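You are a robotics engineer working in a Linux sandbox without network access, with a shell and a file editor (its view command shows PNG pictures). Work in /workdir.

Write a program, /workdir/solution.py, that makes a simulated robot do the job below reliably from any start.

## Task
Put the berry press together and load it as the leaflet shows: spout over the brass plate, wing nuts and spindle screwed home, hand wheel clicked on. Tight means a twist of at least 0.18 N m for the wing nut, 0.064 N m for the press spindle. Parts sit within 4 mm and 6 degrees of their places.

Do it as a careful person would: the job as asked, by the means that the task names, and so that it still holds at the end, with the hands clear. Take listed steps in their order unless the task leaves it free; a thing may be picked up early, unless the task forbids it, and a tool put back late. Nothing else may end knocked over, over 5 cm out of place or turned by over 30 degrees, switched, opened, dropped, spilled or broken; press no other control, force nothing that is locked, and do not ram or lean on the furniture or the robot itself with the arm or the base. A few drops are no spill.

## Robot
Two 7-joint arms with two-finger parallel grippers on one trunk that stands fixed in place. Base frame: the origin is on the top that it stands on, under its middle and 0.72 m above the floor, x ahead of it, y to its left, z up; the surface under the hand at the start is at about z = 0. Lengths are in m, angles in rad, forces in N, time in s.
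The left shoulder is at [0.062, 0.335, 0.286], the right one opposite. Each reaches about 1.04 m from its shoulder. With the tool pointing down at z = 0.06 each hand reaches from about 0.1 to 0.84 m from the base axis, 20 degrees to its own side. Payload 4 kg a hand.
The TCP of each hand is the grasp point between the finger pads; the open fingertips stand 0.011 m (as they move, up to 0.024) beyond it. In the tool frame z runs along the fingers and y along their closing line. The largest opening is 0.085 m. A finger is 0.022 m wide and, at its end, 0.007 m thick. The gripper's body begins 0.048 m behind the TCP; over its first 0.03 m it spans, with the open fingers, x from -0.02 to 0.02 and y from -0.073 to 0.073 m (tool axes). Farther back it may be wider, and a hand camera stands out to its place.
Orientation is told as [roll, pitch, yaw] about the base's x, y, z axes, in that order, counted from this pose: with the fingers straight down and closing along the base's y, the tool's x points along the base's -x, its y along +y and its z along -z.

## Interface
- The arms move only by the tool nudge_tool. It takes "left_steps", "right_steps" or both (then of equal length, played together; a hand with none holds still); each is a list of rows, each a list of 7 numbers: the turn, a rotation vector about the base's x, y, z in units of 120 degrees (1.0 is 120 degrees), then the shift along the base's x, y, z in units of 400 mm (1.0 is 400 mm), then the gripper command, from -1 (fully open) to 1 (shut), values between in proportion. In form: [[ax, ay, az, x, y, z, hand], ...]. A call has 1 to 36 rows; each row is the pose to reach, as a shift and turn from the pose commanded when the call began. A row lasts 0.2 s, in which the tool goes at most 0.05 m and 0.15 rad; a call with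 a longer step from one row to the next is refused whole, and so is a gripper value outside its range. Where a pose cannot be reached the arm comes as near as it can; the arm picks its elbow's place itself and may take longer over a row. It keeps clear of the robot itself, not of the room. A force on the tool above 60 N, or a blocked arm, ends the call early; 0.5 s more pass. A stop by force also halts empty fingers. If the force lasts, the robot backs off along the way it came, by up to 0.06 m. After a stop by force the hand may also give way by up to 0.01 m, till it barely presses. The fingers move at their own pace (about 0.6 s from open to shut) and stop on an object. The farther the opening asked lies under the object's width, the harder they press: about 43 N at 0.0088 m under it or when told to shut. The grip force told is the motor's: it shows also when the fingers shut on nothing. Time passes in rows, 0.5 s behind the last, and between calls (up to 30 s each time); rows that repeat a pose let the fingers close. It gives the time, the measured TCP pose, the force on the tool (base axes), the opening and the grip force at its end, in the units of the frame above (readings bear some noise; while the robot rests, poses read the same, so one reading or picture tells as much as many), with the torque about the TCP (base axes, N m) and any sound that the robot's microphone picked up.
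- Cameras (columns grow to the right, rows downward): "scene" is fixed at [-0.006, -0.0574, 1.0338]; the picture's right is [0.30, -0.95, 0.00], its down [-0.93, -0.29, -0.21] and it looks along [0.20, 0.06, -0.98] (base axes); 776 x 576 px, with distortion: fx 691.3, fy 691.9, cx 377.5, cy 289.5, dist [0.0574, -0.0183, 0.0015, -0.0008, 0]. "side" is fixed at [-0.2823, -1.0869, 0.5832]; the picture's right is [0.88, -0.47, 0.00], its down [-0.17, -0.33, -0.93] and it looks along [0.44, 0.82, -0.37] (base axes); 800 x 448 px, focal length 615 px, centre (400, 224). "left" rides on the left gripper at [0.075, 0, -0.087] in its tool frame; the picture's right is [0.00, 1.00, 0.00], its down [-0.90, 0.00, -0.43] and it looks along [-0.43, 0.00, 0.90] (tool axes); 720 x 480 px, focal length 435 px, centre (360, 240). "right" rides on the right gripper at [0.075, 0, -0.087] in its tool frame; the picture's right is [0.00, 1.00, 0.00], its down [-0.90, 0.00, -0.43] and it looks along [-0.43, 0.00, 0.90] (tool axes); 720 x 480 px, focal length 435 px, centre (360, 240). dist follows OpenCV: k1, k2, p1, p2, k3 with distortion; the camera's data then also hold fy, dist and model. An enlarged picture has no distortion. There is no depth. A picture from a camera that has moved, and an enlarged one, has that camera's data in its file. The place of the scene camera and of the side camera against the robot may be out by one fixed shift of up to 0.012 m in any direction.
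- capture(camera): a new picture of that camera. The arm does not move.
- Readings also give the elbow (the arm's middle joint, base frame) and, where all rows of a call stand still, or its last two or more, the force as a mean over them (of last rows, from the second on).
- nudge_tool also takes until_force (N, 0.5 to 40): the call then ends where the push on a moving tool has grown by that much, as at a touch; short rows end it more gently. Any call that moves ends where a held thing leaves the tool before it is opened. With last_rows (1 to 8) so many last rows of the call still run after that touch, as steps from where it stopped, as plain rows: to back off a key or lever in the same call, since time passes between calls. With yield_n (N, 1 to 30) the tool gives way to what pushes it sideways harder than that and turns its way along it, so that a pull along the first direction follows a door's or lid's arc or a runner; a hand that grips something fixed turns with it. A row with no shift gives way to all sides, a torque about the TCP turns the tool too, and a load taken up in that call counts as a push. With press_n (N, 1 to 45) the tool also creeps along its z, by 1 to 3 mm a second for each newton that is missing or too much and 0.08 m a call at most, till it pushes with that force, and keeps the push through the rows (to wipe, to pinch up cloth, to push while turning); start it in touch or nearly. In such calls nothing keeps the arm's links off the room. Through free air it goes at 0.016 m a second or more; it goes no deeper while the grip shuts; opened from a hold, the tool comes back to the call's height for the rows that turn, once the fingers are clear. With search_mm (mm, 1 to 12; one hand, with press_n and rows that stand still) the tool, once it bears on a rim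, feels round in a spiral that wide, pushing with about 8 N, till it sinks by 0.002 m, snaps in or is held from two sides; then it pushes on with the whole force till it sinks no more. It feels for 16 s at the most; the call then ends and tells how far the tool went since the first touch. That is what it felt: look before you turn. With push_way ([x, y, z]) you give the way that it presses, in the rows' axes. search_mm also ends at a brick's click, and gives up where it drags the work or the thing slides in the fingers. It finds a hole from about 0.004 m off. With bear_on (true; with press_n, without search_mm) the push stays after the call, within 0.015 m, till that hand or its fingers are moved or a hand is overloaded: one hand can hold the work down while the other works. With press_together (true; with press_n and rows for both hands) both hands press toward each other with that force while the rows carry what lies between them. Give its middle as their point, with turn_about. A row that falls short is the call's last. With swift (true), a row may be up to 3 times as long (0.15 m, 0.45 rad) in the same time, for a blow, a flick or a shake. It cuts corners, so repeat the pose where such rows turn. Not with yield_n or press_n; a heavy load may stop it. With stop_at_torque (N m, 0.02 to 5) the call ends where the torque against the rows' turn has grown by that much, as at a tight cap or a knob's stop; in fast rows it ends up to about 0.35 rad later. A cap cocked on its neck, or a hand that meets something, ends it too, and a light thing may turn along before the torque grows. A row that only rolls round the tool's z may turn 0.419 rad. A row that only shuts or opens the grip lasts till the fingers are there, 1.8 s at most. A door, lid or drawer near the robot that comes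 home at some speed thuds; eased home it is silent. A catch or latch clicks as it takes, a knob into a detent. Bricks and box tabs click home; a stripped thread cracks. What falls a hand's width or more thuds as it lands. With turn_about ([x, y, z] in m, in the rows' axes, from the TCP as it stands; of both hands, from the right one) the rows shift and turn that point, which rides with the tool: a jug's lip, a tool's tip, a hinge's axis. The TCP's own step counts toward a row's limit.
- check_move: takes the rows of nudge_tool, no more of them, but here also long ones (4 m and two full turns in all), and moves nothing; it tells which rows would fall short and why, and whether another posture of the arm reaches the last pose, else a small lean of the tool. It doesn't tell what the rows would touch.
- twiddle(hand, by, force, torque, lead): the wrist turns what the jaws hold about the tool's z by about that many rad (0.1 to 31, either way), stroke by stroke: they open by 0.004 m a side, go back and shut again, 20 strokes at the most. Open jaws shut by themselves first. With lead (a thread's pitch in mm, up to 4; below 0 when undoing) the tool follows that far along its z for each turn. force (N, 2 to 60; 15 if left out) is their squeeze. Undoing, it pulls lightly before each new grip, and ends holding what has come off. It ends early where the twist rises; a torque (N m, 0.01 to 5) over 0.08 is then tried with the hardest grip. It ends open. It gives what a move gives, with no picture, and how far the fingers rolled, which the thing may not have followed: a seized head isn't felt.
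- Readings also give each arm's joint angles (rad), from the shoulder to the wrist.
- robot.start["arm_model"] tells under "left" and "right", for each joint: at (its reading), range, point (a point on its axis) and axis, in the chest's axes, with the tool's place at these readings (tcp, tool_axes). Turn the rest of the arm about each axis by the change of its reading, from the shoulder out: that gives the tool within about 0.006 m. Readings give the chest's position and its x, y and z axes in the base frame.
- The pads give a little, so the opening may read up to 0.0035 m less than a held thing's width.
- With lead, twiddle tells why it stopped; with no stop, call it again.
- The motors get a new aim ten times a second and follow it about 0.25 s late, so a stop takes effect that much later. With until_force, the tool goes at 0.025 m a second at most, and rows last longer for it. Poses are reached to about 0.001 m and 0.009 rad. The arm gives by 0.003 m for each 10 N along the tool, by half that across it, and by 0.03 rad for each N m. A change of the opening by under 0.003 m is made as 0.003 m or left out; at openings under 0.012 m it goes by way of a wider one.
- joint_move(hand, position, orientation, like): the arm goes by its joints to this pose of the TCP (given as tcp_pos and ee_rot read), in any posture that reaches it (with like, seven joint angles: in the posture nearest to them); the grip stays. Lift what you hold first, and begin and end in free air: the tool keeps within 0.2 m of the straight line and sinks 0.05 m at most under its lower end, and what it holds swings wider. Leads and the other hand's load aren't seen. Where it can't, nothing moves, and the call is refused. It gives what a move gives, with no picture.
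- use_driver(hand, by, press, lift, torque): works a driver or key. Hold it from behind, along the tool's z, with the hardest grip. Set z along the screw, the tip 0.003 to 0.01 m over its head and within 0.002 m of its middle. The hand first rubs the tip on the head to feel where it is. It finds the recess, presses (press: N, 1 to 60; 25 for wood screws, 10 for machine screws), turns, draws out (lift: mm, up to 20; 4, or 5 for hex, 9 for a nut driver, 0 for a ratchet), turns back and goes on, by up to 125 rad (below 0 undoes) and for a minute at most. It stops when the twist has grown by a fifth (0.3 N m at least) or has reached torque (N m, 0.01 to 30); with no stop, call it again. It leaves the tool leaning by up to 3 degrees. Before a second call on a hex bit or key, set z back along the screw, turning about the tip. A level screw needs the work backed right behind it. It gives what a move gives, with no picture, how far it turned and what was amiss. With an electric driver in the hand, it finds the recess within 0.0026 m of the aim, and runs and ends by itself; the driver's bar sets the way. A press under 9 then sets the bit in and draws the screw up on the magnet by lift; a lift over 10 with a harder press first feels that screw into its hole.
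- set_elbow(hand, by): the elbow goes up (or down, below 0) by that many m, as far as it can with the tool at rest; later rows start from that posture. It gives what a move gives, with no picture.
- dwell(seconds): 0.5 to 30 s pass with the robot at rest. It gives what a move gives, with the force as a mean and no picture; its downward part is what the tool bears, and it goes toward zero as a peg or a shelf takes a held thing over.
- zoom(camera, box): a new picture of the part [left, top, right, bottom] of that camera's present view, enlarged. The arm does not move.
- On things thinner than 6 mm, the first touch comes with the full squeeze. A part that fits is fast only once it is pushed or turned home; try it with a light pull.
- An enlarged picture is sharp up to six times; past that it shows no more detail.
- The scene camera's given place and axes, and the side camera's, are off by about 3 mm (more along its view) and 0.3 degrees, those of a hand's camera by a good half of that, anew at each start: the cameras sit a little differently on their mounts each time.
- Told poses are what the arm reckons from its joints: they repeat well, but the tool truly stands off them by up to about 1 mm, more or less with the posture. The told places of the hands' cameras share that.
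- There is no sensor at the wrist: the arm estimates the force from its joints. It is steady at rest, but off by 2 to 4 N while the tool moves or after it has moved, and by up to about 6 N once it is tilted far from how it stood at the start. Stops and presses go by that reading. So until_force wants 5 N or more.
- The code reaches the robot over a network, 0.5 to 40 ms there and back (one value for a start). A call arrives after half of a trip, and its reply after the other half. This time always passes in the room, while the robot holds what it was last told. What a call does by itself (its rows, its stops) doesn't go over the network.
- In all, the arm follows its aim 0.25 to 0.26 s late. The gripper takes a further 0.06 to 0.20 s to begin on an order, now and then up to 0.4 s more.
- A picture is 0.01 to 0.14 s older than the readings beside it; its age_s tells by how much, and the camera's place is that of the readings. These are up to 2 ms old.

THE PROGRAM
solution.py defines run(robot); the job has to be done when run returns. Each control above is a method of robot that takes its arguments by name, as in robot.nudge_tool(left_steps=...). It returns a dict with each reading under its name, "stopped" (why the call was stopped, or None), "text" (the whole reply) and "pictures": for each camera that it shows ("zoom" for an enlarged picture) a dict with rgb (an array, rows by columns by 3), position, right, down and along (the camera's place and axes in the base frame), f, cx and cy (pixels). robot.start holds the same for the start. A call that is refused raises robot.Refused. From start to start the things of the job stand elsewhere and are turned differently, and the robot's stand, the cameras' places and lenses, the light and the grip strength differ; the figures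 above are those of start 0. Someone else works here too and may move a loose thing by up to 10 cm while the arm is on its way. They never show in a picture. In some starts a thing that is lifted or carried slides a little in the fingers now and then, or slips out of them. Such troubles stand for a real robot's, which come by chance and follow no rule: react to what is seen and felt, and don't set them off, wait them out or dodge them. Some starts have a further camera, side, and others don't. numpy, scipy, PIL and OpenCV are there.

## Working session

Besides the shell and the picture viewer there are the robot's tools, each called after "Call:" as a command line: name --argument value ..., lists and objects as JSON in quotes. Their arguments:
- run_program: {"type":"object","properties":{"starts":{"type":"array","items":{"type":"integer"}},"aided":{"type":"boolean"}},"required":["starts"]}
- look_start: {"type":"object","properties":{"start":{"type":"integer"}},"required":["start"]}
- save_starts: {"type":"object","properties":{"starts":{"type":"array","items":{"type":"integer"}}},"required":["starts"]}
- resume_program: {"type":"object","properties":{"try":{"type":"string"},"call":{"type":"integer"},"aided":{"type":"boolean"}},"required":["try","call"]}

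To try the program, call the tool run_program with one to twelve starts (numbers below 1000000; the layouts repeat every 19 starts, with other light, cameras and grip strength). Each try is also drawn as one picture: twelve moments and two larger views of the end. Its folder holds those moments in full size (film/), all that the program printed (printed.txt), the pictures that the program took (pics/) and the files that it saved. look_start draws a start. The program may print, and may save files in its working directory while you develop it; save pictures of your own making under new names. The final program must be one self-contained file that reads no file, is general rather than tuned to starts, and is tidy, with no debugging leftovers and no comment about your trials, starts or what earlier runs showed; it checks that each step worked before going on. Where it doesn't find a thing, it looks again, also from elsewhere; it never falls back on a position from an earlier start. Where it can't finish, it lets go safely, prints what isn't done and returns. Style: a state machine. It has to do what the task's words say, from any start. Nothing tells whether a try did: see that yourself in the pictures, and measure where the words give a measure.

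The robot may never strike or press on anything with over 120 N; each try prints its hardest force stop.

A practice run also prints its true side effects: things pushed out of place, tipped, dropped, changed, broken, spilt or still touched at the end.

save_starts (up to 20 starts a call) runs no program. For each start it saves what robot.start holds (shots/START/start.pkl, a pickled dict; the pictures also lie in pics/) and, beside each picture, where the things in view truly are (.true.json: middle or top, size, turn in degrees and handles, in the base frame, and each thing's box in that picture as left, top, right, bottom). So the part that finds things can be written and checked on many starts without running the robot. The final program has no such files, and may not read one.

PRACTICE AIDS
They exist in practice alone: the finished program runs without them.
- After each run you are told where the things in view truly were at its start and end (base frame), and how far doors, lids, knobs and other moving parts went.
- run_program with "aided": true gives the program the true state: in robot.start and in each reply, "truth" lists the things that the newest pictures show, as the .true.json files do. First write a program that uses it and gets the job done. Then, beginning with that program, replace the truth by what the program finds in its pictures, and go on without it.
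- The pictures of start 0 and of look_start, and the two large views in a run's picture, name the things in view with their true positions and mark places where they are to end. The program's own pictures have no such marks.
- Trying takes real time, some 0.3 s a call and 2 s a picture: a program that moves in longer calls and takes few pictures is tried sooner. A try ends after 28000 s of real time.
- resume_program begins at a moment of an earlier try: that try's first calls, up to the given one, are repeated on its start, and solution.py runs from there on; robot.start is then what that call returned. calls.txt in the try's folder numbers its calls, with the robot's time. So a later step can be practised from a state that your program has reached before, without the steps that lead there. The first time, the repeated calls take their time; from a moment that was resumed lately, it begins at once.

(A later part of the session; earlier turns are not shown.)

```bash
cd /workdir; wc -l src/*.py dev/debug.py; cat src/00_head.py src/10_shape.py
```

```text
    87 src/00_head.py
   135 src/10_shape.py
   166 src/12_parts.py
   192 src/14_things.py
   223 src/20_view.py
   121 src/22_survey.py
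   405 src/30_arm.py
   192 src/40_scene.py
   446 src/50_job.py
   105 dev/debug.py
  2072 total
"""Put the berry press together and load it, in the order of the leaflet."""

import collections
import contextlib
import enum
import functools
import heapq
import itertools

import cv2
import numpy as np
from scipy.spatial import ConvexHull
from scipy.spatial.transform import Rotation

cv2.setNumThreads(1)

MM = 0.001
DEG = np.pi / 180
X, Y, Z = np.eye(3)
HANDS = ("left", "right")

# Which of the turns about and shifts along x, y and z a fit may make.
ANY_WAY, UPRIGHT, ON_TABLE = (1, 1, 1, 1, 1, 1), (0, 0, 1, 1, 1, 1), (0, 0, 1, 1, 1, 0)
SHIFT_ONLY, SIDEWAYS = (0, 0, 0, 1, 1, 1), (0, 0, 0, 1, 1, 0)


# ----------------------------------------------------------------------------
# Poses (4 x 4 matrices, in metres)
# ----------------------------------------------------------------------------

def unit(v):
    v = np.asarray(v, float)
    return v / np.maximum(np.linalg.norm(v, axis=-1, keepdims=True), 1e-12)


def rot(vector):
    return Rotation.from_rotvec(vector).as_matrix()


def rotvec(matrix):
    return Rotation.from_matrix(matrix[..., :3, :3]).as_rotvec()


def pose(position=(0, 0, 0), axes=np.eye(3)):
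    position, axes = np.asarray(position, float), np.asarray(axes, float)
    out = np.zeros(np.broadcast_shapes(position.shape[:-1], axes.shape[:-2]) + (4, 4))
    out[..., :3, :3], out[..., :3, 3], out[..., 3, 3] = axes, position, 1
    return out


def turn(vector):
    return pose(axes=rot(vector))


def inv(frame):
    return np.linalg.inv(frame)


def apply(frame, points):
    """Points given in `frame`, told in the frame's parent; frames may be stacked."""
    points = np.asarray(points)
    if points.ndim == 1:
        return frame[..., :3, :3] @ points + frame[..., :3, 3]
    return points @ np.swapaxes(frame[..., :3, :3], -1, -2) + frame[..., None, :3, 3]


def angle(a, b):
    return np.arccos(np.clip(np.sum(unit(a) * unit(b), -1), -1, 1))


def swing(a, b):
    """The rotation vector of the shortest turn from direction a to direction b."""
    return unit(np.cross(a, b)) * angle(a, b)[..., None]


def wrap(a):
    return (a + np.pi) % (2 * np.pi) - np.pi


def heading(v):
    return np.arctan2(v[..., 1], v[..., 0])


def compass(a):
    return np.stack([np.cos(a), np.sin(a), np.zeros_like(a)], -1)


# ----------------------------------------------------------------------------
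# Models of the things: their sharp edges and their solid bodies
# ----------------------------------------------------------------------------

class Shape:
    """Edges to look for, and solids that hide edges or stand in the way. Built in mm.

    A rounded shape shows its edges only where they make its outline.
    """

    def __init__(self, spacing, rounded=False):
        self.spacing, self.rounded = spacing, rounded
        self.points = np.zeros((0, 3))
        self.tangents = np.zeros((0, 3))
        self.flanks = np.zeros(0)
        self.tubes = []
        self.hulls = []
        self.facets = []
        self.corners = np.zeros((0, 3))

    def _edge(self, points, tangents, flank=0.0):
        self.points = np.vstack([self.points, points * MM])
        self.tangents = np.vstack([self.tangents, np.broadcast_to(unit(tangents), points.shape)])
        self.flanks = np.r_[self.flanks, np.full(len(points), flank * MM)]
        return self

    def _solid(self, corners):
        self.corners = np.vstack([self.corners, corners * MM])
        self.centre = (self.corners.min(0) + self.corners.max(0)) / 2
        self.radius = np.linalg.norm(self.corners - self.centre, axis=1).max()
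        return self

    def ring(self, r, z, x=0, y=0):
        a = np.linspace(0, 2 * np.pi, max(12, int(2 * np.pi * r / self.spacing)), endpoint=False)
        return self._edge(r * compass(a) + [x, y, z], compass(a + np.pi / 2))

    def line(self, a, b, flank=0.0):
        a, b = np.asarray(a, float), np.asarray(b, float)
        count = max(1, round(np.linalg.norm(b - a) / self.spacing))
        return self._edge(a + np.outer((np.arange(count) + 0.5) / count, b - a), b - a, flank)

    def loop(self, corners):
        for a, b in zip(corners, np.roll(corners, 1, 0)):
            self.line(a, b)
        return self

    def frame(self, xs, ys, z):
        return self.loop([(xs[0], ys[0], z), (xs[1], ys[0], z), (xs[1], ys[1], z), (xs[0], ys[1], z)])

    def wall(self, r, z0, z1, x=0, y=0):
        """The two outlines of a cylinder, which shift with the place of the eye."""
        return self.line((x, y, z0), (x, y, z1), r).line((x, y, z0), (x, y, z1), -r)

    def tube(self, r, z0, z1, bore=0, x=0, y=0):
        self.tubes.append([v * MM for v in (r, z0, z1, bore, x, y)])
        rim = r * compass(np.arange(24) * 15 * DEG)
        return self._solid(np.vstack([rim + [x, y, z0], rim + [x, y, z1]]))

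    def hull(self, corners):
        corners = np.asarray(corners, float)
        hull = ConvexHull(corners * MM)
        self.hulls.append(np.unique(hull.equations.round(6) + 0.0, axis=0).astype(np.float32))
        self.facets.extend(hull.points[hull.simplices])
        return self._solid(corners)

    def box(self, xs, ys, zs):
        return self.hull(list(itertools.product(xs, ys, zs)))

    def surface(self):
        """Points spread over the solids."""
        step, found = max(self.spacing, 3) * MM, []
        for r, z0, z1, bore, x, y in self.tubes:
            circles = [(r, z) for z in np.linspace(z0, z1, int((z1 - z0) / step) + 2)]
            circles += itertools.product(np.arange(bore, r, step), (z0, z1))
            found += [a * compass(np.linspace(0, 2 * np.pi, int(2 * np.pi * a / step) + 2)) + [x, y, z]
                      for a, z in circles]
        for facet in self.facets:
            n = int(np.linalg.norm(facet - np.roll(facet, 1, 0), axis=1).max() / step) + 1
            found.append(np.array([(i, j, n - i - j) for i in range(n + 1) for j in range(n + 1 - i)]) @ facet / n)
        found = np.vstack([self.corners] + found)
        return found[np.unique(np.round(found / step), axis=0, return_index=True)[1]]

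    @property
    def skin(self):
        """Some fifty of these points."""
        return self.surface[::len(self.surface) // 50 + 1]

    def edges(self, eyes, pick):
        """The picked edge points as seen from each eye: eyes by points by 3."""
        way = eyes[:, None] - self.points[pick]
        side = unit(np.stack([-way[..., 1], way[..., 0], np.zeros(way.shape[:2])], -1))
        return self.points[pick] + side * self.flanks[pick, None]

    def hides(self, points, eyes, beyond=False, graze=0.0008):
        """Whether the line of sight from each point to its eye runs through a solid, also `beyond` the point."""
        way = unit(eyes[:, None] - points).astype(np.float32) + np.float32(1e-7)
        points = points.astype(np.float32)
        hidden = np.zeros(points.shape[:2], bool)
        flat = way[..., 0] ** 2 + way[..., 1] ** 2
        skin, begin = 0.3 * graze, -1 if beyond else 0
        for r, z0, z1, bore, x, y in self.tubes:
            a, b = (z0 + skin - points[..., 2]) / way[..., 2], (z1 - skin - points[..., 2]) / way[..., 2]
            px, py = points[..., 0] - x, points[..., 1] - y
            mid = -(px * way[..., 0] + py * way[..., 1]) / flat
            miss = px ** 2 + py ** 2 - mid ** 2 * flat
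            half = np.sqrt(np.maximum((r - skin) ** 2 - miss, 0) / flat)
            enter = np.maximum(np.maximum(np.minimum(a, b), mid - half), begin)
            leave = np.minimum(np.maximum(a, b), mid + half)
            depth = leave - enter
            if bore:
                half = np.sqrt(np.maximum((bore + skin) ** 2 - miss, 0) / flat)
                depth -= np.maximum(np.minimum(leave, mid + half) - np.maximum(enter, mid - half), 0)
            hidden |= depth > graze
        for planes in self.hulls:
            slope = planes[:, :3] @ way.reshape(-1, 3).T + np.float32(1e-9)
            reach = -(planes[:, :3] @ points.reshape(-1, 3).T + planes[:, 3:] + skin) / slope
            enter = np.where(slope < 0, reach, begin).max(0)
            leave = np.where(slope > 0, reach, 9).min(0)
            hidden |= (leave - enter > graze).reshape(hidden.shape)
        return hidden

    def distance(self, points):
        """About how far each point is outside the solids; below zero inside."""
        best = np.full(len(points), np.inf)
        for r, z0, z1, bore, x, y in self.tubes:
            radial = np.hypot(points[:, 0] - x, points[:, 1] - y)
            a = np.maximum(radial - r, bore - radial) if bore else radial - r
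            b = np.maximum(z0 - points[:, 2], points[:, 2] - z1)
            best = np.minimum(best, np.where((a > 0) & (b > 0), np.hypot(a, b), np.maximum(a, b)))
        for planes in self.hulls:
            best = np.minimum(best, (planes[:, :3] @ points.T + planes[:, 3:]).max(0))
        return best
```

```bash
cd /workdir; cat src/12_parts.py src/14_things.py
```

```text
POST = 69            # mm from the middle of the press to each post
FLIP = rot(X * np.pi)


def foot_shape():
    """The origin is under the middle of the ring; the brass plate lies toward -y."""
    s = Shape(3).box((-86, 86), (-74, 60), (0, 13.2)).tube(55.8, 12, 20.2, bore=52)
    s.ring(55.8, 20.1).ring(52, 20.4).frame((-32.4, 32.4), (-70, -57.6), 13.9)
    s.frame((-85.8, 85.8), (-73.5, 59.4), 12.9)
    for x in (-POST, POST):
        s.tube(7.5, 12, 112.8, x=x).wall(7.55, 20, 112, x=x).ring(7.55, 112.8, x=x)
        s.tube(4, 112, 138.9, x=x).wall(4.05, 114, 137, x=x).ring(3.1, 139.7, x=x)
    return s


def pan_shape():
    """The spout points toward -y."""
    s = Shape(2).tube(50.8, 0, 23.9, bore=47.5).tube(50.8, 0, 3.5).box((-8.6, 8.6), (-76, -50), (9, 11))
    s.ring(50.8, 23.9).ring(47.5, 23.8).ring(50.9, 1).wall(50.9, 2, 23)
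    s.spacing = 1
    for side in (-1, 1):
        s.box((6.4 * side, 8.6 * side), (-76, -50), (9, 21.2))
        for x, z in ((8.6, 21.2), (6.4, 21.2), (8.6, 9)):
            s.line((x * side, -52, z), (x * side, -76, z))
    return s.line((-8, -76.2, 10.3), (8, -76.2, 10.3))


def strainer_shape():
    s = Shape(2).tube(46, 0, 4).tube(28.7, 3, 12.6).tube(27.2, 12, 14)
    return s.ring(46, 4).ring(46, 0).ring(28.7, 4).ring(28.7, 12.6).ring(27.2, 14)


def cage_shape():
    s = Shape(2).tube(36, 0, 60, bore=30.5).wall(36.4, 1, 59)
    for z in (0, 60):
        s.ring(35.8, z).ring(30.5, z)
    for z in (7, 15, 45, 53):
        s.ring(36.6, z)
    return s


def pouch_shape():
    s = Shape(1.5, rounded=True).wall(26.7, 10, 26)
    for r, z in ((26.7, 10), (26, 5.4), (24.6, 2), (20, -0.5)):
        s.tube(r, z, 36 - z).ring(r, z).ring(r, 36 - z)
    return s


def plate_shape():
    s = Shape(1.5).tube(29, 0, 10).tube(7, 9, 22.4).tube(5.6, 22, 24).ring(29, 10).ring(29, 0).wall(29, 0, 10)
    s.spacing = 0.8
    return s.ring(7, 22.4).ring(5.6, 24).wall(7, 11, 22)


def block_shape():
    s = Shape(1).tube(17, 0, 16, bore=8).tube(17, 15, 21.1).tube(16, 21, 22).wall(17, 0, 21)
    return s.ring(9, 22.3).ring(16, 22.1).ring(17, 21.1).ring(17, 15.6).ring(17, 0).ring(8, 0)


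def yoke_shape():
    s = Shape(2.5).box((-84, 84), (-14, 14), (0, 11.8)).tube(12.6, 11, 17.4, bore=6.6)
    s.frame((-84, 84), (-14, 14), 11.8).frame((-84, 84), (-14, 14), 0)
    s.spacing = 1
    for z in (0, 11.8):
        s.ring(5, z, x=POST).ring(5, z, x=-POST)
    return s.ring(12.6, 17.4).ring(6.6, 17.3).ring(7.4, 18).ring(6.6, 0)


def nut_shape():
    """The wings stand along x."""
    s = Shape(0.8).tube(8, 0, 9.6, bore=4.3).wall(8, 1, 9).ring(8, 9.5).ring(8, 0.5)
    s.ring(4.3, 9.5).ring(5, 10.1).ring(4.3, 0.4)
    wing = [(8.2, 2.2), (11.7, 3.3), (17.8, 9.9), (17.9, 17.6), (13.4, 19), (6.9, 10.9)]
    for side in (-1, 1):
        s.hull([(side * x, y, z) for x, z in wing for y in (-1.85, 1.85)])
        for y, ((x0, z0), (x1, z1)) in itertools.product((-1.85, 1.85), zip(wing, wing[1:])):
            s.line((side * x0, y, z0), (side * x1, y, z1))
        for x, z in wing[2:5]:
            s.line((side * x, -1.6, z), (side * x, 1.6, z))
    return s


def spindle_shape():
    """The thread looks thinner than it is, as its flanks mirror what lies behind."""
    s = Shape(0.8).tube(4.6, 0.7, 44).tube(13.6, 43.3, 56.2).tube(4.9, 55, 67.5).tube(3.2, 67, 68.2)
    s.wall(4.6, 2, 38).wall(13.8, 44, 55).wall(4.9, 57, 66)
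    return s.ring(4.4, 0.7).ring(13.6, 43.3).ring(13.6, 56.2).ring(3.2, 68.2)


def wheel_shape():
    s = Shape(1.5).tube(29, 2.5, 10.5, bore=22.9).tube(27, 0.5, 12.5, bore=22.9).tube(11, 0, 15.5)
    s.tube(3, 15, 18).ring(29, 10.5).ring(29, 2.5).wall(29, 3, 10).ring(11, 15.5).ring(5.5, 0)
    return s.ring(27, 12.5).ring(22.9, 12.5).ring(27, 0.5).ring(22.9, 0.5)


def board_shape():
    return Shape(5).box((-140, 140), (-120, 120), (0, 10)).frame((-140, 140), (-120, 120), 10)


def socket_shape():
    """The wooden socket on one of the boards."""
    s = Shape(1.5).tube(14, 0, 27.8, bore=7).wall(14, 1, 27)
    return s.ring(14, 27.6).ring(7, 27.7).ring(14, 0)


def leaflet_shape():
    """A sheet that leans back on its stand, facing -x."""
    sheet = [(-96, -210, 7), (-96, 210, 7), (53, 210, 264), (53, -210, 264)]
    return Shape(8).hull(sheet + list(itertools.product((-96, 97), (-210, 210), (0,)))).loop(sheet)


def mast_shape():
    """The robot's own mast, between the arms."""
    s = Shape(10).tube(60, 0, 90).box((-120, 90), (-35, 35), (80, 125))
    return s.hull([(x + dx, y, z) for x, z in ((0, 100), (-150, 800)) for dx in (-30, 30) for y in (-30, 30)])


def finger_reach(gap):
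    """How far the fingertips stand beyond the TCP at an opening, both in mm."""
    return np.sqrt(57.5 ** 2 - (gap / 2 - 5.5) ** 2) - 33


def pad_shape(gap):
    """The edges of the two finger pads that the hand's own camera sees."""
    s, tip, inner = Shape(0.5), finger_reach(gap) + 0.8, gap * 0.504
    for side in (-1, 1):
        face, seam, back = side * inner, side * (inner + 1.5), side * (inner + 6.65)
        s.box((-10, 10), (face, back), (tip - 35, tip - 3))
        for x, y in ((11, seam), (11, back), (-11, face)):
            s.line((x, y, tip - 5), (x, y, tip - 36))
        s.line((10.3, face, tip - 2.4), (10.3, back, tip - 2.4)).line((11, seam, tip - 37.5), (11, back, tip - 37.5))
        s.line((6, face, tip), (-6, face, tip))
    return s


@functools.lru_cache(None)
def finger_shape(gap):
    """Both fingers with their links, in the tool's axes, at an opening in whole mm."""
    s, tip, y = Shape(3), finger_reach(gap), gap / 2
    heel = (61 + 0.1 * gap, -68 - 0.3 * gap)
    outlines = [
        (11, [(y, tip), (y + 7, tip), (y + 7, tip - 38), (y, tip - 38)]),
        (8, [(y + 7, tip - 6), (y + 13, tip - 6), (y + 13, tip - 38), (y + 7, tip - 38)]),
        (19.5, [(y, tip - 38), (y + 14, tip - 36), (6, -80), (20, -80)]),
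        (13.5, [(y + 13, tip - 36), (y + 28, tip - 43), (y + 32, tip - 50), heel, (heel[0], heel[1] + 9), (30, -88)]),
    ]
    for side, (half, outline) in itertools.product((-1, 1), outlines):
        s.hull([(x, side * a, b) for a, b in outline for x in (-half, half)])
    return s


def palm_shape():
    """The rest of the hand with its cameras, and the wrist, in the tool's axes."""
    s = Shape(9).hull([(x, side * y, z) for x in (-18, 18) for side in (-1, 1)
                       for y, z in ((20, -48), (43, -80), (38, -105))])
    s.tube(39, -250, -104).tube(46, -355, -250).box((-55, -30), (-18, 18), (-121, -83))
    return s.box((36, 100), (-18, 18), (-125, -83)).box((33, 81), (-46, 46), (-168, -138))


PALM = palm_shape()
MAST = mast_shape()
COLUMN = Shape(10).tube(52, 0, 160).tube(72, 150, 335)
UPPER_ARM = Shape(25).tube(60, 0, 465)
FOREARM = Shape(25).tube(52, 0, 315)


# ----------------------------------------------------------------------------
# The things of the job
# ----------------------------------------------------------------------------

# A tint weighs how much redder, yellower and lighter than the table a spot is, how busy it is, and
# whether its grain runs away from the robot. The last number is the threshold.
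RED, PINK = (3, 0, 0.3, 0.5, 0, 0.8), (2.1, -3.4, -0.9, -0.5, 0, 0.6)
WHITE, STEEL = (-6, -2.8, -0.5, 0.6, 0, 1), (-4.8, -1.3, -1.4, 1.7, 0, 1)
BROWN, DARK = (4.3, -1, 0, 2, 0, 0.4), (-1.5, 0.3, -0.7, 2.9, 0, 1.1)
SLATS, BRASS = (0.1, 1.2, -0.2, 2.3, 0, 0.9), (-0.4, 2.3, 1.4, 1.5, 0, 1.5)
BORED, PINE = (0, 0, 0.5, 2, 0, 0.6), (0, 0.6, 0.7, 0.3, 0.8, -0.4)

ALL_ROUND = range(0, 360, 15)

# `tool` is the hand's pose in the part's axes. Only a `final` grip lets the part be put into the press.
Grip = collections.namedtuple("Grip", "width tool cost final")

# A thread takes `length` mm above its seat and is tight from a twist of `tight` N m on.
# The fingers clear the part's head all round at an opening of `span` mm, and tighten it in turns of `nip` rad,
# with the TCP `tcp` mm above the part's underside.
Thread = collections.namedtuple("Thread", "pitch length tight span nip tcp")


def top_grips(width, floor, yaws=ALL_ROUND, leans=(0, 8, 16, 24, 32), offset=(0, 0), cost=0.0, final=True):
    """Grips from above across `width`, with the lowest corner of the fingertips at the height `floor`."""
    grips = []
    for yaw, lean in itertools.product(yaws, sorted({side * lean * DEG for lean in leans for side in (-1, 1)})):
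        tips = pose(MM * np.array([offset[0] - 8 * np.sin(lean), offset[1], floor + 11 * abs(np.sin(lean))]))
        tool = turn(yaw * DEG * Z) @ tips @ pose(axes=rot(lean * Y) @ DOWN) @ pose(-finger_reach(width) * MM * Z)
        grips.append(Grip(width, tool, cost + 0.8 * abs(lean) + 3 * lean ** 2, final))
    return grips


def side_grips(width, height, yaws=range(0, 360, 10), depths=(7, 4), offset=(0, 0), cost=0.0):
    """Grips from the side or from below, with the fingertips `depths` past the axis, to pass a part on or shift it."""
    grips = []
    for yaw, side, lean, depth in itertools.product(yaws, (-1, 1), range(45, 166, 15), depths):
        tool = pose(MM * np.array([*offset, height]), rot(yaw * DEG * Z) @ rot(side * lean * DEG * Y) @ DOWN)
        grips.append(Grip(width, tool @ pose((depth - finger_reach(width)) * MM * Z),
                          cost + 2 - 0.1 * depth + abs(lean - 95) / 100, False))
    return grips


def pan_grips():
    """By the spout, or by the wall."""
    grips = top_grips(18, 9.5, [-90], offset=(66, 0)) + side_grips(18, 15, [90, 270], offset=(0, -68))
    return grips + [grip for y in (-49, 49) for grip in top_grips(5, 9.5, leans=(0, 12), offset=(0, y), cost=0.5)]


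def yoke_grips():
    """Across the middle; across an end, or by its faces, where it has fallen over."""
    grips = top_grips(28, 2.5, (0, 180)) + top_grips(28, 5, (0, 180), cost=0.5)
    for x in (-45, 45):
        grips += side_grips(28, 6, (0, 180), offset=(x, 0))
        grips += [grip._replace(tool=pose(6 * MM * Z, rot(side * 90 * DEG * X)) @ grip.tool)
                  for side in (-1, 1) for grip in top_grips(12, -8, (0, 180), offset=(x, 0), cost=1.5, final=False)]
    return grips


def nut_grips():
    """Across the hub or the wing tips. Lying on its side it slopes, and then the tips are taken askew."""
    grips = []
    for floor in (2, 4.5):
        grips += top_grips(16, floor, (0, 180), [0], cost=0.1 * floor)
    for floor in (7, 9.5, 11.5):
        grips += top_grips(35.8, floor, (90, 270), [0], cost=0.1 * floor)
        grips += top_grips(35.8, floor - 2, (90, 270), (15, 30), cost=0.1 * floor, final=False)
    for x in (-13, 13):
        grips += top_grips(3.7, 11, (0, 180), (0, 15, 30, 45), offset=(x, 0), cost=1.5, final=False)
    for skew in (0, -9, 9, -18, 18):
        grips += side_grips(35.8, 13.5, (90 + skew, 270 + skew), (7, 6, 5, 4), cost=0.03 * abs(skew))
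    return grips


class Thing:
    """Something on the table, how it looks, and where it was last seen.

    It looks the same after a turn by `period` degrees about its axis (0: after any turn).
    It stands within `askew` degrees of facing the robot.
    `grain` is the size in mm of the detail that would only mislead the search for its edges.
    """

    def __init__(self, name, shape, tint, period=0, tilts=(0,), askew=180, grain=0.3, by_hue=False,
                 least_share=0.42):
        self.name, self.shape, self.tint, self.period, self.tilts = name, shape, np.array(tint), period, tilts
        self.askew, self.grain, self.by_hue, self.least_share = askew, grain, by_hue, least_share
        self.free = UPRIGHT
        self.pose = None
        self.leads = []           # other poses in which it may have been seen, the likeliest first
        self.missed_at = []       # where it was looked for in vain

    @property
    def centre(self):
        return apply(self.pose, self.shape.centre)

    @property
    def striking(self):
        """Whether it is unlikely to be taken for something else."""
        return tuple(self.tint) == RED or self.shape.radius > 0.2

    def lowest(self, poses):
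        return apply(poses, self.shape.corners)[..., 2].min(-1)

    def guesses(self, about, spread, count, tumbled=False):
        """Poses in which it might lie with its middle near the point."""
        random = np.random.default_rng(1)
        tilts = random.choice([*self.tilts, 25, 50, 75, 90, 90, 105, 160, 180] if tumbled else self.tilts, count)
        yaws = np.linspace(-self.askew, self.askew, count, endpoint=False) * DEG
        axes = rot(compass(random.uniform(0, 2 * np.pi, count)) * tilts[:, None] * DEG) @ rot(np.outer(yaws, Z))
        return pose(about + random.normal(0, spread, (count, 3)) - axes @ self.shape.centre, axes)


class Part(Thing):
    """A part that goes into the press, centred on `base`, with its underside `height` mm above the table.

    It first meets its base `entry` mm above that. The fingers let go of it `fall` mm above that.
    """

    def __init__(self, name, shape, tint, base, height, entry, grips, across=0, squeeze=9, fall=0, thread=None,
                 snaps=False, reversible=False, **looks):
        super().__init__(name, shape, tint, **looks)
        self.base, self.place, self.entry = base, pose((across * MM, 0, height * MM)), entry * MM
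        self.grips, self.squeeze, self.thread, self.reversible = grips, squeeze, thread, reversible
        self.fall, self.snaps, self.free = fall * MM, snaps, ANY_WAY
        self.foot = getattr(base, "foot", base)
        self.handled = self.fitted = False

    @property
    def seat(self):
        """Its pose once it is in its place: on its base, and a little nearer to the middle of the press."""
        seat, base = self.foot.pose @ self.place, self.base
        if base is not self.foot:
            top = base.shape.corners[:, 2].max() * Z
            astray = apply(base.pose, top) - apply(self.foot.pose @ base.place, top)
            seat[:3, 3] += astray - np.clip(0.3 * astray, -0.4 * MM, 0.4 * MM)
        return seat

    def misfit(self):
        """How far it lies beside and above its place, and by what angle it is off."""
        off = inv(self.seat) @ self.pose
        shift = apply(off, self.shape.centre) - self.shape.centre
        folds = 360 // self.period if self.period and not self.thread else 0
        askew = wrap(folds * heading(off[:3, 0])) / max(folds, 1)
        return np.hypot(*shift[:2]), shift[2], 0 if self.shape.rounded else np.hypot(angle(off[:3, 2], Z), askew)

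    @property
    def seated(self):
        beside, above, askew = self.misfit()
        return np.hypot(beside, above) < (8 if self.fall else 3.2) * MM and askew < 5 * DEG

    @property
    def on_thread(self):
        beside, above, askew = self.misfit()
        return bool(self.thread) and beside < 2.5 * MM and abs(above) < (self.thread.length + 2) * MM and askew < 7 * DEG

    def could_rest(self, at, solids):
        """Whether, in this pose, it lies on the table or on the solids without being sunk in them."""
        points = apply(at, self.shape.skin)
        room = np.minimum(clearance(points[:, None], solids), points[:, 2])
        return np.mean(room < -2 * MM) < 0.15 and room.min() < 12 * MM

    def seen_at(self, at):
        upside_down = self.reversible and at[2, 2] < 0
        self.pose = at @ pose(2 * self.shape.centre, FLIP) if upside_down else at


def press_parts(foot):
    """The parts in the order of the leaflet."""
    pan = Part("juice pan", pan_shape(), WHITE, foot, 14, 7, pan_grips(), period=360)
    strainer = Part("strainer plate", strainer_shape(), WHITE, pan, 18, 20, top_grips(57.4, 5) + side_grips(57.4, 12, depths=[2]),
                    tilts=(0, 10))
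    cage = Part("slatted cage", cage_shape(), SLATS, strainer, 22, 16, top_grips(72.5, 36) + side_grips(72.5, 15),
                reversible=True, tilts=(0, 12), grain=0.5)
    pouch = Part("berry pouch", pouch_shape(), PINK, cage, 32, 50, top_grips(53, 23) + side_grips(53, 12),
                 squeeze=4, fall=29, reversible=True, tilts=(0, 20), grain=0.8, by_hue=True, least_share=0.3)
    plate = Part("press plate", plate_shape(), BROWN, cage, 68, 14, top_grips(14, 11.5) + side_grips(58, 5),
                 tilts=(0, 12))
    block = Part("thrust block", block_shape(), DARK, plate, 78, 14, top_grips(34, 7) + side_grips(34, 8),
                 tilts=(0, 15, 30))
    yoke = Part("press yoke", yoke_shape(), RED, foot, 112, 28, yoke_grips(), period=180, tilts=(0, 0, 10))
    nuts = [Part("wing nut", nut_shape(), BRASS, foot, 124, 16, nut_grips(), across=across,
                 thread=Thread(1.25, 7.3, 0.18, 46, 0.2, 27.5),
                 period=180, tilts=(0, 0, 25, 50, 90, 122)) for across in (-POST, POST)]
    spindle = Part("press spindle", spindle_shape(), STEEL, yoke, 102.5, 28,
                   top_grips(28, 42.5, leans=[0]) + side_grips(11.5, 24) + side_grips(11.5, 17) + side_grips(28, 50),
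                   thread=Thread(3, 9, 0.064, 36, 1.0, 66.5),
                   tilts=(0, 68, 79, 79, 90, 100), grain=0.7, by_hue=True, least_share=0.33)
    wheel = Part("hand wheel", wheel_shape(), RED, spindle, 159, 13, top_grips(58, 1.5) + side_grips(58, 6.5),
                 snaps=True, tilts=(0, 15))
    return [pan, strainer, cage, pouch, plate, block, yoke, *nuts, spindle, wheel]
```

```bash
cd /workdir; cat src/20_view.py src/22_survey.py
```

```text
# ----------------------------------------------------------------------------
# Pictures, and fitting the models to them
# ----------------------------------------------------------------------------

class Picture:
    """One picture with its sharp edges, sorted by their direction for quick look-up."""

    BINS = 12

    def __init__(self, data):
        self.f, self.cx, self.cy = data["f"], data["cx"] - 0.5, data["cy"] - 0.5
        self.rgb = np.ascontiguousarray(data["rgb"], np.uint8)
        self.height, self.width = self.rgb.shape[:2]
        self._find_edges()
        self._nearest = None

    def shrunk(self, by, hue_only=False):
        """A smaller copy, in which threads and knurls melt into plain outlines."""
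        rows, cols = self.height // by, self.width // by
        rgb = cv2.resize(self.rgb[:rows * by, :cols * by], (cols, rows), interpolation=cv2.INTER_AREA)
        if hue_only:
            soft = cv2.GaussianBlur(rgb.astype(np.float32), (0, 0), 0.7) + 8
            rgb = np.minimum(128 * soft / soft.mean(2, keepdims=True), 255)
        return Picture({"rgb": rgb, "f": self.f / by, "cx": (self.cx + 0.5) / by, "cy": (self.cy + 0.5) / by})

    def _find_edges(self):
        image = np.sqrt(self.rgb.astype(np.float32) + 30) * 22

        def gradient(sigma):
            soft = cv2.GaussianBlur(image, (0, 0), sigma)
            return cv2.Sobel(soft, -1, 1, 0, scale=1 / 8), cv2.Sobel(soft, -1, 0, 1, scale=1 / 8)

        def total(channels):
            return channels[..., 0] + channels[..., 1] + channels[..., 2]

        (gx, gy), (wide_x, wide_y) = gradient(0.9), gradient(3.0)
        xx, xy, yy = total(gx * gx), total(gx * gy), total(gy * gy)
        strength = np.sqrt((xx + yy) / 2 + np.hypot((xx - yy) / 2, xy))
        sine, cosine, energy = (cv2.GaussianBlur(v, (0, 0), 1.3) for v in (2 * xy, xx - yy, xx + yy))
        across = 0.5 * np.arctan2(sine, cosine)
        nx, ny = np.cos(across), np.sin(across)
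        sharp = np.sqrt(total(((gx - wide_x) * nx[..., None] + (gy - wide_y) * ny[..., None]) ** 2))
        v, u = np.indices(strength.shape, dtype=np.float32)
        ahead = cv2.remap(strength, u + nx, v + ny, cv2.INTER_LINEAR)
        behind = cv2.remap(strength, u - nx, v - ny, cv2.INTER_LINEAR)
        grain = max(0.3, np.percentile(sharp[::3, ::3], 40))
        keep = (strength >= ahead) & (strength > behind) & (sharp > 2 * grain) & (sharp > 0.3 * strength)
        keep &= (strength > 2.2 * grain) & (np.hypot(sine, cosine) > 0.55 * energy)
        keep &= strength > 0.2 * cv2.dilate(strength, np.ones((9, 9), np.uint8))
        keep[:3] = keep[-3:] = keep[:, :3] = keep[:, -3:] = False
        count, chain = cv2.connectedComponents(keep.astype(np.uint8))
        keep &= (np.bincount(chain[keep], sharp[keep] / grain - 2, count) > 14)[chain]
        shift = 0.5 * (ahead - behind)[keep] / (2 * strength - ahead - behind)[keep]
        self.normals = np.column_stack([nx[keep], ny[keep]])
        self.edges = np.column_stack([u[keep], v[keep]]) + shift[:, None] * self.normals
        self.normals = np.vstack([[1, 0], self.normals]).astype(np.float32)[:65535]
        self.edges = np.vstack([[-9999, -9999], self.edges]).astype(np.float32)[:65535]

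    def nearest(self, u, v, across):
        """For each place, the index of the nearest edge point whose normal is about `across`."""
        if self._nearest is None:
            self._nearest = np.zeros((self.BINS, self.height, self.width), np.uint16)
            cols, rows = np.round(self.edges).astype(int).T
            for k in range(self.BINS):
                alike = np.abs(self.normals[1:] @ compass(k * np.pi / self.BINS)[:2]) > np.cos(17 * DEG)
                index = np.flatnonzero(alike) + 1
                if len(index):
                    empty = np.ones((self.height, self.width), np.uint8)
                    empty[rows[index], cols[index]] = 0
                    _, label = cv2.distanceTransformWithLabels(empty, cv2.DIST_L2, 5, labelType=cv2.DIST_LABEL_PIXEL)
                    table = np.zeros(label.max() + 1, np.uint16)
                    table[label[rows[index], cols[index]]] = index
                    self._nearest[k] = table[label]
        return self._nearest[np.round(across * self.BINS / np.pi).astype(int) % self.BINS,
                             np.clip(v + 0.5, 0, self.height - 1).astype(int),
                             np.clip(u + 0.5, 0, self.width - 1).astype(int)]


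class View:
    """A picture, its camera's pose in some frame, and what blocks its sight there."""

    def __init__(self, picture, camera, blockers=(), claimed=None):
        self.picture, self.camera, self.blockers = picture, camera, list(blockers)
        self.eye = camera[:3, 3]
        self.claimed = claimed    # the pixels near edges that are known to belong to other things

    def within(self, frame):
        """The same view, told in the axes of `frame`."""
        back = inv(frame)
        return View(self.picture, back @ self.camera, [(shape, back @ at) for shape, at in self.blockers])

    def behind(self, solids):
        """The same view, with more solids that block its sight."""
        return View(self.picture, self.camera, self.blockers + list(solids))

    def among(self, solids):
        """The same view behind the solids, blind to the edges that they account for."""
        view, claimed = self.behind(solids), np.zeros((self.picture.height, self.picture.width), np.uint8)
        for shape, at in solids:
            points, clear = view.sight(shape, at[None], slice(None))
            u, v, depth = self.project(apply(at, points[clear]))
            for spot in np.column_stack([u, v, 2 * MM * self.picture.f / depth])[self.shows(u, v)].round().astype(int):
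                cv2.circle(claimed, spot[:2].tolist(), int(spot[2]), 1, -1)
        return View(self.picture, self.camera, view.blockers, claimed > 0)

    def coarser(self, at, grain, hue_only=False):
        """The same view with pixels of about `grain` mm at the point `at`."""
        by = int(np.clip(round(grain * MM * self.picture.f / np.linalg.norm(at - self.eye)), 1, 6))
        if by == 1 and not hue_only:
            return self
        claimed = None if self.claimed is None else self.claimed[by // 2::by, by // 2::by]
        return View(self.picture.shrunk(by, hue_only), self.camera, self.blockers, claimed)

    def project(self, points):
        p, local = self.picture, (points - self.eye) @ self.camera[:3, :3]
        depth = np.maximum(local[..., 2], 0.005)
        return p.cx + p.f * local[..., 0] / depth, p.cy + p.f * local[..., 1] / depth, depth

    def shows(self, u, v, border=3):
        shown = (np.minimum(u, v) > border) & (u < self.picture.width - border) & (v < self.picture.height - border)
        if self.claimed is not None:
            shown[shown] = ~self.claimed[v[shown].astype(int), u[shown].astype(int)]
        return shown

    def rays(self, u, v):
        p = self.picture
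        return np.stack([(u - p.cx) / p.f, (v - p.cy) / p.f, np.ones_like(u)], -1) @ self.camera[:3, :3].T

    def covered(self, solids):
        """The pixels that show the solids, or nearly."""
        rows, cols = self.picture.height, self.picture.width
        v, u = np.mgrid[1:rows:3, 1:cols:3].astype(float)
        mask = np.zeros(u.shape, np.uint8)
        for shape, at in solids:
            us, vs, _ = self.project(apply(at, shape.corners))
            box = (u > us.min()) & (u < us.max()) & (v > vs.min()) & (v < vs.max())
            beyond = apply(inv(at), self.eye + 2 * self.rays(u[box], v[box]))
            mask[box] |= shape.hides(beyond[None], apply(inv(at), self.eye)[None])[0]
        return cv2.resize(cv2.dilate(mask, None), (cols, rows), interpolation=cv2.INTER_NEAREST) > 0

    def sight(self, shape, poses, pick):
        """The picked edge points of the shape at each pose, in its own axes, and which are in sight."""
        eyes = apply(inv(poses), self.eye)
        points = shape.edges(eyes, pick)
        clear = ~shape.hides(points, eyes, shape.rounded)
        toward = apply(poses, shape.centre) - self.eye
        for blocker, at in self.blockers:
            aside = apply(at, blocker.centre) - self.eye
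            if angle(toward, aside).min() < 1.3 * (shape.radius / np.linalg.norm(toward[0])
                                                   + blocker.radius / np.linalg.norm(aside)):
                clear &= ~blocker.hides(apply(inv(at) @ poses, points), apply(inv(at), self.eye)[None])
        return points, clear

    def match(self, points, tangents):
        """Pair model points with picture edges: the edges' planes of sight, the distances, a pixel's size."""
        p = self.picture
        u, v, depth = self.project(points)
        t = tangents @ self.camera[:3, :3]
        du, dv = t[..., 0] - t[..., 2] * (u - p.cx) / p.f, t[..., 1] - t[..., 2] * (v - p.cy) / p.f
        index = p.nearest(u, v, np.arctan2(du, -dv))
        (eu, ev), (nu, nv) = p.edges.T[:, index], p.normals.T[:, index]
        planes = np.stack([nu, nv, -(nu * (eu - p.cx) + nv * (ev - p.cy)) / p.f], -1) @ self.camera[:3, :3].T
        across, along = (u - eu) * nu + (v - ev) * nv, (v - ev) * nu - (u - eu) * nv
        pixel = depth / p.f
        return planes, np.hypot(across, np.maximum(np.abs(along) - 1, 0)) * pixel, pixel, self.shows(u, v)


def fit(shape, poses, views, widths, samples=10 ** 6, free=ANY_WAY):
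    """Pull each pose onto the edges in the views, with ever narrower `widths` (mm) of attraction.

    `free` tells which turns and shifts about x, y and z are allowed. Gives the poses, the best
    first, and for each the share of its visible edges that the pictures bear out.
    """
    pick = np.unique(np.linspace(0, len(shape.points) - 1, min(samples, len(shape.points))).astype(int))
    poses, free = poses.copy(), np.asarray(free, float)
    for step, width in enumerate([*widths, widths[-1]]):
        if step % 4 == 0 or step == len(widths):
            sights = [view.sight(shape, poses, pick) for view in views]
        centre = apply(poses, shape.centre)
        tangents = shape.tangents[pick] @ np.swapaxes(poses[:, :3, :3], 1, 2)
        normal, pull = np.zeros((len(poses), 6, 6)), np.zeros((len(poses), 6, 1))
        found, expected = np.zeros((2, len(poses)))
        for view, (local, clear) in zip(views, sights):
            points = apply(poses, local)
            planes, apart, pixel, shown = view.match(points, tangents)
            weight = (clear & shown) / (1 + (apart / np.maximum(width * MM, 1.5 * pixel)) ** 2) ** 2
            rows = np.concatenate([np.cross(points - centre[:, None], planes) / shape.radius, planes], -1) * free
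            weighted = np.swapaxes(rows * weight[..., None], 1, 2)
            normal += weighted @ rows
            pull -= weighted @ np.sum(planes * (points - view.eye), -1, keepdims=True)
            found += weight.sum(1)
            expected += (clear & shown).sum(1)
        if step == len(widths):
            shares = found / np.maximum(expected, 0.15 * len(pick))
            order = np.argsort(-shares * found ** 0.5)
            return poses[order], shares[order]
        change = np.linalg.solve(normal + np.eye(6) * (0.002 * width * found + 1e-3)[:, None, None], pull)[..., 0]
        poses[:, :3, :3] = rot(change[:, :3] / shape.radius) @ poses[:, :3, :3]
        poses[:, :3, 3] = centre + change[:, 3:] - poses[:, :3, :3] @ shape.centre


def refine(thing, starts, views, reach=6, free=ANY_WAY, spin=False):
    """The pose that suits the views best, and its share.

    It is sought within about `reach` mm of the starts, and with `spin` at every turn about the thing's own axis.
    """
    shape, random = thing.shape, np.random.default_rng(0)
    at = apply(starts[0], shape.centre)
    coarse = [view.coarser(at, thing.grain, hue_only) for view in views for hue_only in {False, thing.by_hue}]
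    poses, _ = fit(shape, starts, coarse, np.geomspace(reach, 1, 8), 90, free)
    if spin:
        spun = poses[0] @ turn(np.outer(np.arange(0, thing.period, 6) * DEG, Z))
        poses, _ = fit(shape, np.concatenate([poses[:6], spun]), coarse, (3, 2, 1.5, 1), 240, free)
    for spread in (1, 0.6, 0.3):
        best = np.repeat(poses[:6], 10, 0)
        jolt = random.normal(0, min(reach, 3) * spread * MM, (len(best), 6)) * free
        jolt[::10] = 0
        shaken = pose(best[:, :3, 3] + jolt[:, 3:], rot(jolt[:, :3] / shape.radius) @ best[:, :3, :3])
        poses, _ = fit(shape, shaken, coarse, np.geomspace(4 * spread, 0.6, 8), 180, free)
    poses, shares = fit(shape, poses[:4], coarse if thing.by_hue else views, (0.6, 0.5, 0.4, 0.4, 0.4), free=free)
    return poses[0], shares[0]


class Survey:
    """Views from high up, in which things are sought by their tint first and then by their edges."""

    CELL = 0.004
    GRID = np.stack(np.meshgrid(np.arange(0, 0.8, CELL), np.arange(-0.8, 0.8, CELL), 0.018, indexing="ij"), -1)[:, :, 0]

    def __init__(self, views, robot_solids):
        self.views, self.looks, self.weights = views, [], []
        for view in views:
            red, green, blue = cv2.split(np.log(cv2.GaussianBlur(view.picture.rgb.astype(np.float32), (0, 0), 0.8) + 10))
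            light = (red + green) / 2
            gy, gx = np.gradient(cv2.GaussianBlur(light, (0, 0), 1))
            xx, xy, yy = (cv2.GaussianBlur(v, (0, 0), 4) for v in (gx * gx, gx * gy, gy * gy))
            busy = 10 * np.sqrt(np.abs((xx + yy) / 2 - np.hypot((xx - yy) / 2, xy)))
            colour = np.dstack([red - green, green - blue, light])
            unhidden = np.pad(~view.covered(view.blockers + robot_solids)[1:-1, 1:-1], 1)
            middle = self._pixels(view, self.GRID[25:140, 65:-65])
            colour -= np.median(colour[middle][unhidden[middle]], axis=0)
            self.looks.append(np.dstack([colour, busy, (xx - yy) / (xx + yy + 1e-6)]))
            self.weights.append(unhidden.astype(np.float32))

    @staticmethod
    def _pixels(view, points):
        u, v, _ = view.project(points)
        return (np.clip(v + 0.5, 0, view.picture.height - 1).astype(int),
                np.clip(u + 0.5, 0, view.picture.width - 1).astype(int))

    def explain(self, things):
        """Make the pixels of things that were found count for less in the search for others."""
        for view, weights in zip(self.views, self.weights):
            weights[view.covered([(thing.shape, thing.pose) for thing in things]) & (weights > 0)] = 0.15

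    def bound(self, foot):
        """Leave out what lies too far from the press to be on the table."""
        for view, weights in zip(self.views, self.weights):
            rays = view.rays(*np.indices(weights.shape, float)[::-1])
            spots = view.eye - rays * view.eye[2] / np.minimum(rays[..., 2:], -0.01)
            weights[(spots[..., 0] > 0.7) | (np.abs(spots[..., 1] - foot.centre[1]) > 0.65)] = 0

    def _likeness(self, maps, points):
        """For each point, how well the views agree that it has the tint, from -1 to 1."""
        total, count = 0, 0.5
        for view, likeness, weights in zip(self.views, maps, self.weights):
            pixels = self._pixels(view, points)
            seen = weights[pixels] > 0
            total, count = total + (2 * likeness[pixels] - 1) * seen, count + seen
        return (total - 0.35) / count

    def _maps(self, thing, everywhere=False):
        """For each view, how much each pixel has the thing's tint; `everywhere` also where others were found."""
        return [np.clip(look @ thing.tint[:-1] - thing.tint[-1], 0, 1) * (weights > 0 if everywhere else weights)
                for look, weights in zip(self.looks, self.weights)]

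    def _spots(self, thing, maps, region=True, lifts=(0,)):
        """Yield the places, `lifts` above the grid, that have the thing's tint over about its size; the clearest first."""
        size, peaks, taken = 0.4 * thing.shape.radius / self.CELL, [], []
        for lift in lifts:
            grid = self.GRID + lift * Z
            plan = np.maximum(self._likeness(maps, grid) + 0.7, 0)
            blobs = (cv2.GaussianBlur(plan, (0, 0), size) - 0.9 * cv2.GaussianBlur(plan, (0, 0), 2 * size)) * region
            peak = (blobs >= cv2.dilate(blobs, np.ones((5, 5), np.uint8))) & (blobs > 0.2 * blobs.max())
            peaks += zip(blobs[peak], grid[peak])
        for _, spot in sorted(peaks, key=lambda peak: -peak[0]):
            if all(np.linalg.norm((spot - other) * (1, 1, 0.25)) > 0.011 for other in taken):
                taken.append(spot)
                yield spot

    def _views_of(self, thing, spot):
        if thing.shape.radius > 0.2:
            return self.views
        views = [view for view, weights in zip(self.views, self.weights) if weights[self._pixels(view, spot)]]
        return sorted(views, key=lambda view: np.linalg.norm(view.eye - spot))[:4]

    def _judge(self, thing, maps, starts, views):
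        """The merit and the pose of the best fit from these starts."""
        best, share = refine(thing, starts, views, free=thing.free, spin=(thing.period, thing.askew) == (360, 180))
        like = self._likeness(maps, apply(best, thing.shape.skin)).mean()
        misses = sum(np.linalg.norm(apply(best, thing.shape.centre) - at) < 0.012 for at in thing.missed_at)
        return share * (1.3 + like) * len(views) / (len(views) + 1) / (1 + 0.4 * misses), best

    def _search(self, thing, maps, spot, views, tumbled, free):
        """Two finds near the spot: from the rough poses that suit the tint, and from those that suit the edges."""
        shape = thing.shape
        near, around = (thing.guesses(spot, spread * shape.radius, count * (1 + 2 * tumbled), tumbled)
                        for spread, count in ((0.15, 1500), (0.5, 600)))
        if free is ON_TABLE:
            for poses in (near, around):
                poses[:, 2, 3] += 0.005 - thing.lowest(poses)
        widths = np.geomspace(max(5, 0.1 * shape.radius / MM), 3, 4)
        by_tint = near[np.argsort(-self._likeness(maps, apply(near, shape.skin)).mean(1))[:160:2]]
        by_edges = fit(shape, around, views, widths[:3], 36, free)[0][:60]
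        return [self._judge(thing, maps, fit(shape, poses, views, widths, 60, free)[0], views)
                for poses in (by_tint, by_edges)]

    def at(self, thing, place, solids):
        """The find, if the place is in view, of the thing lying just there among the solids."""
        views = [view.among(solids) for view in self._views_of(thing, apply(place, thing.shape.centre))]
        return [self._judge(thing, self._maps(thing, True), place[None], views)] if views else []

    def on_table(self, thing, tumbled):
        """Finds of the thing on the table; each is a merit and a pose."""
        maps, found = self._maps(thing), []
        for rank, spot in zip(range(14), self._spots(thing, maps)):
            if any(merit > max(0.33, 0.75 - 0.07 * rank) for merit, _ in found):
                break
            if views := self._views_of(thing, spot):
                found += [(merit / (1 + max(0, abs(thing.lowest(at) - 0.005) - 0.008) / 0.015), at)
                          for merit, at in self._search(thing, maps, spot, views, tumbled, ON_TABLE)]
        return found

    def on_press(self, part, solids):
        """Finds of a part that may have fallen on the press, which is made of the solids."""
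        maps, found = self._maps(part, True), []
        region = np.linalg.norm((self.GRID - part.foot.centre)[..., :2], axis=2) < 0.11
        lifts = np.arange(0.005, part.place[2, 3] + 0.04, 0.015)
        for spot in itertools.islice(self._spots(part, maps, region, lifts), 8):
            if views := [view.among(solids) for view in self._views_of(part, spot)]:
                found += self._search(part, maps, spot, views, True, UPRIGHT)
        return found
```

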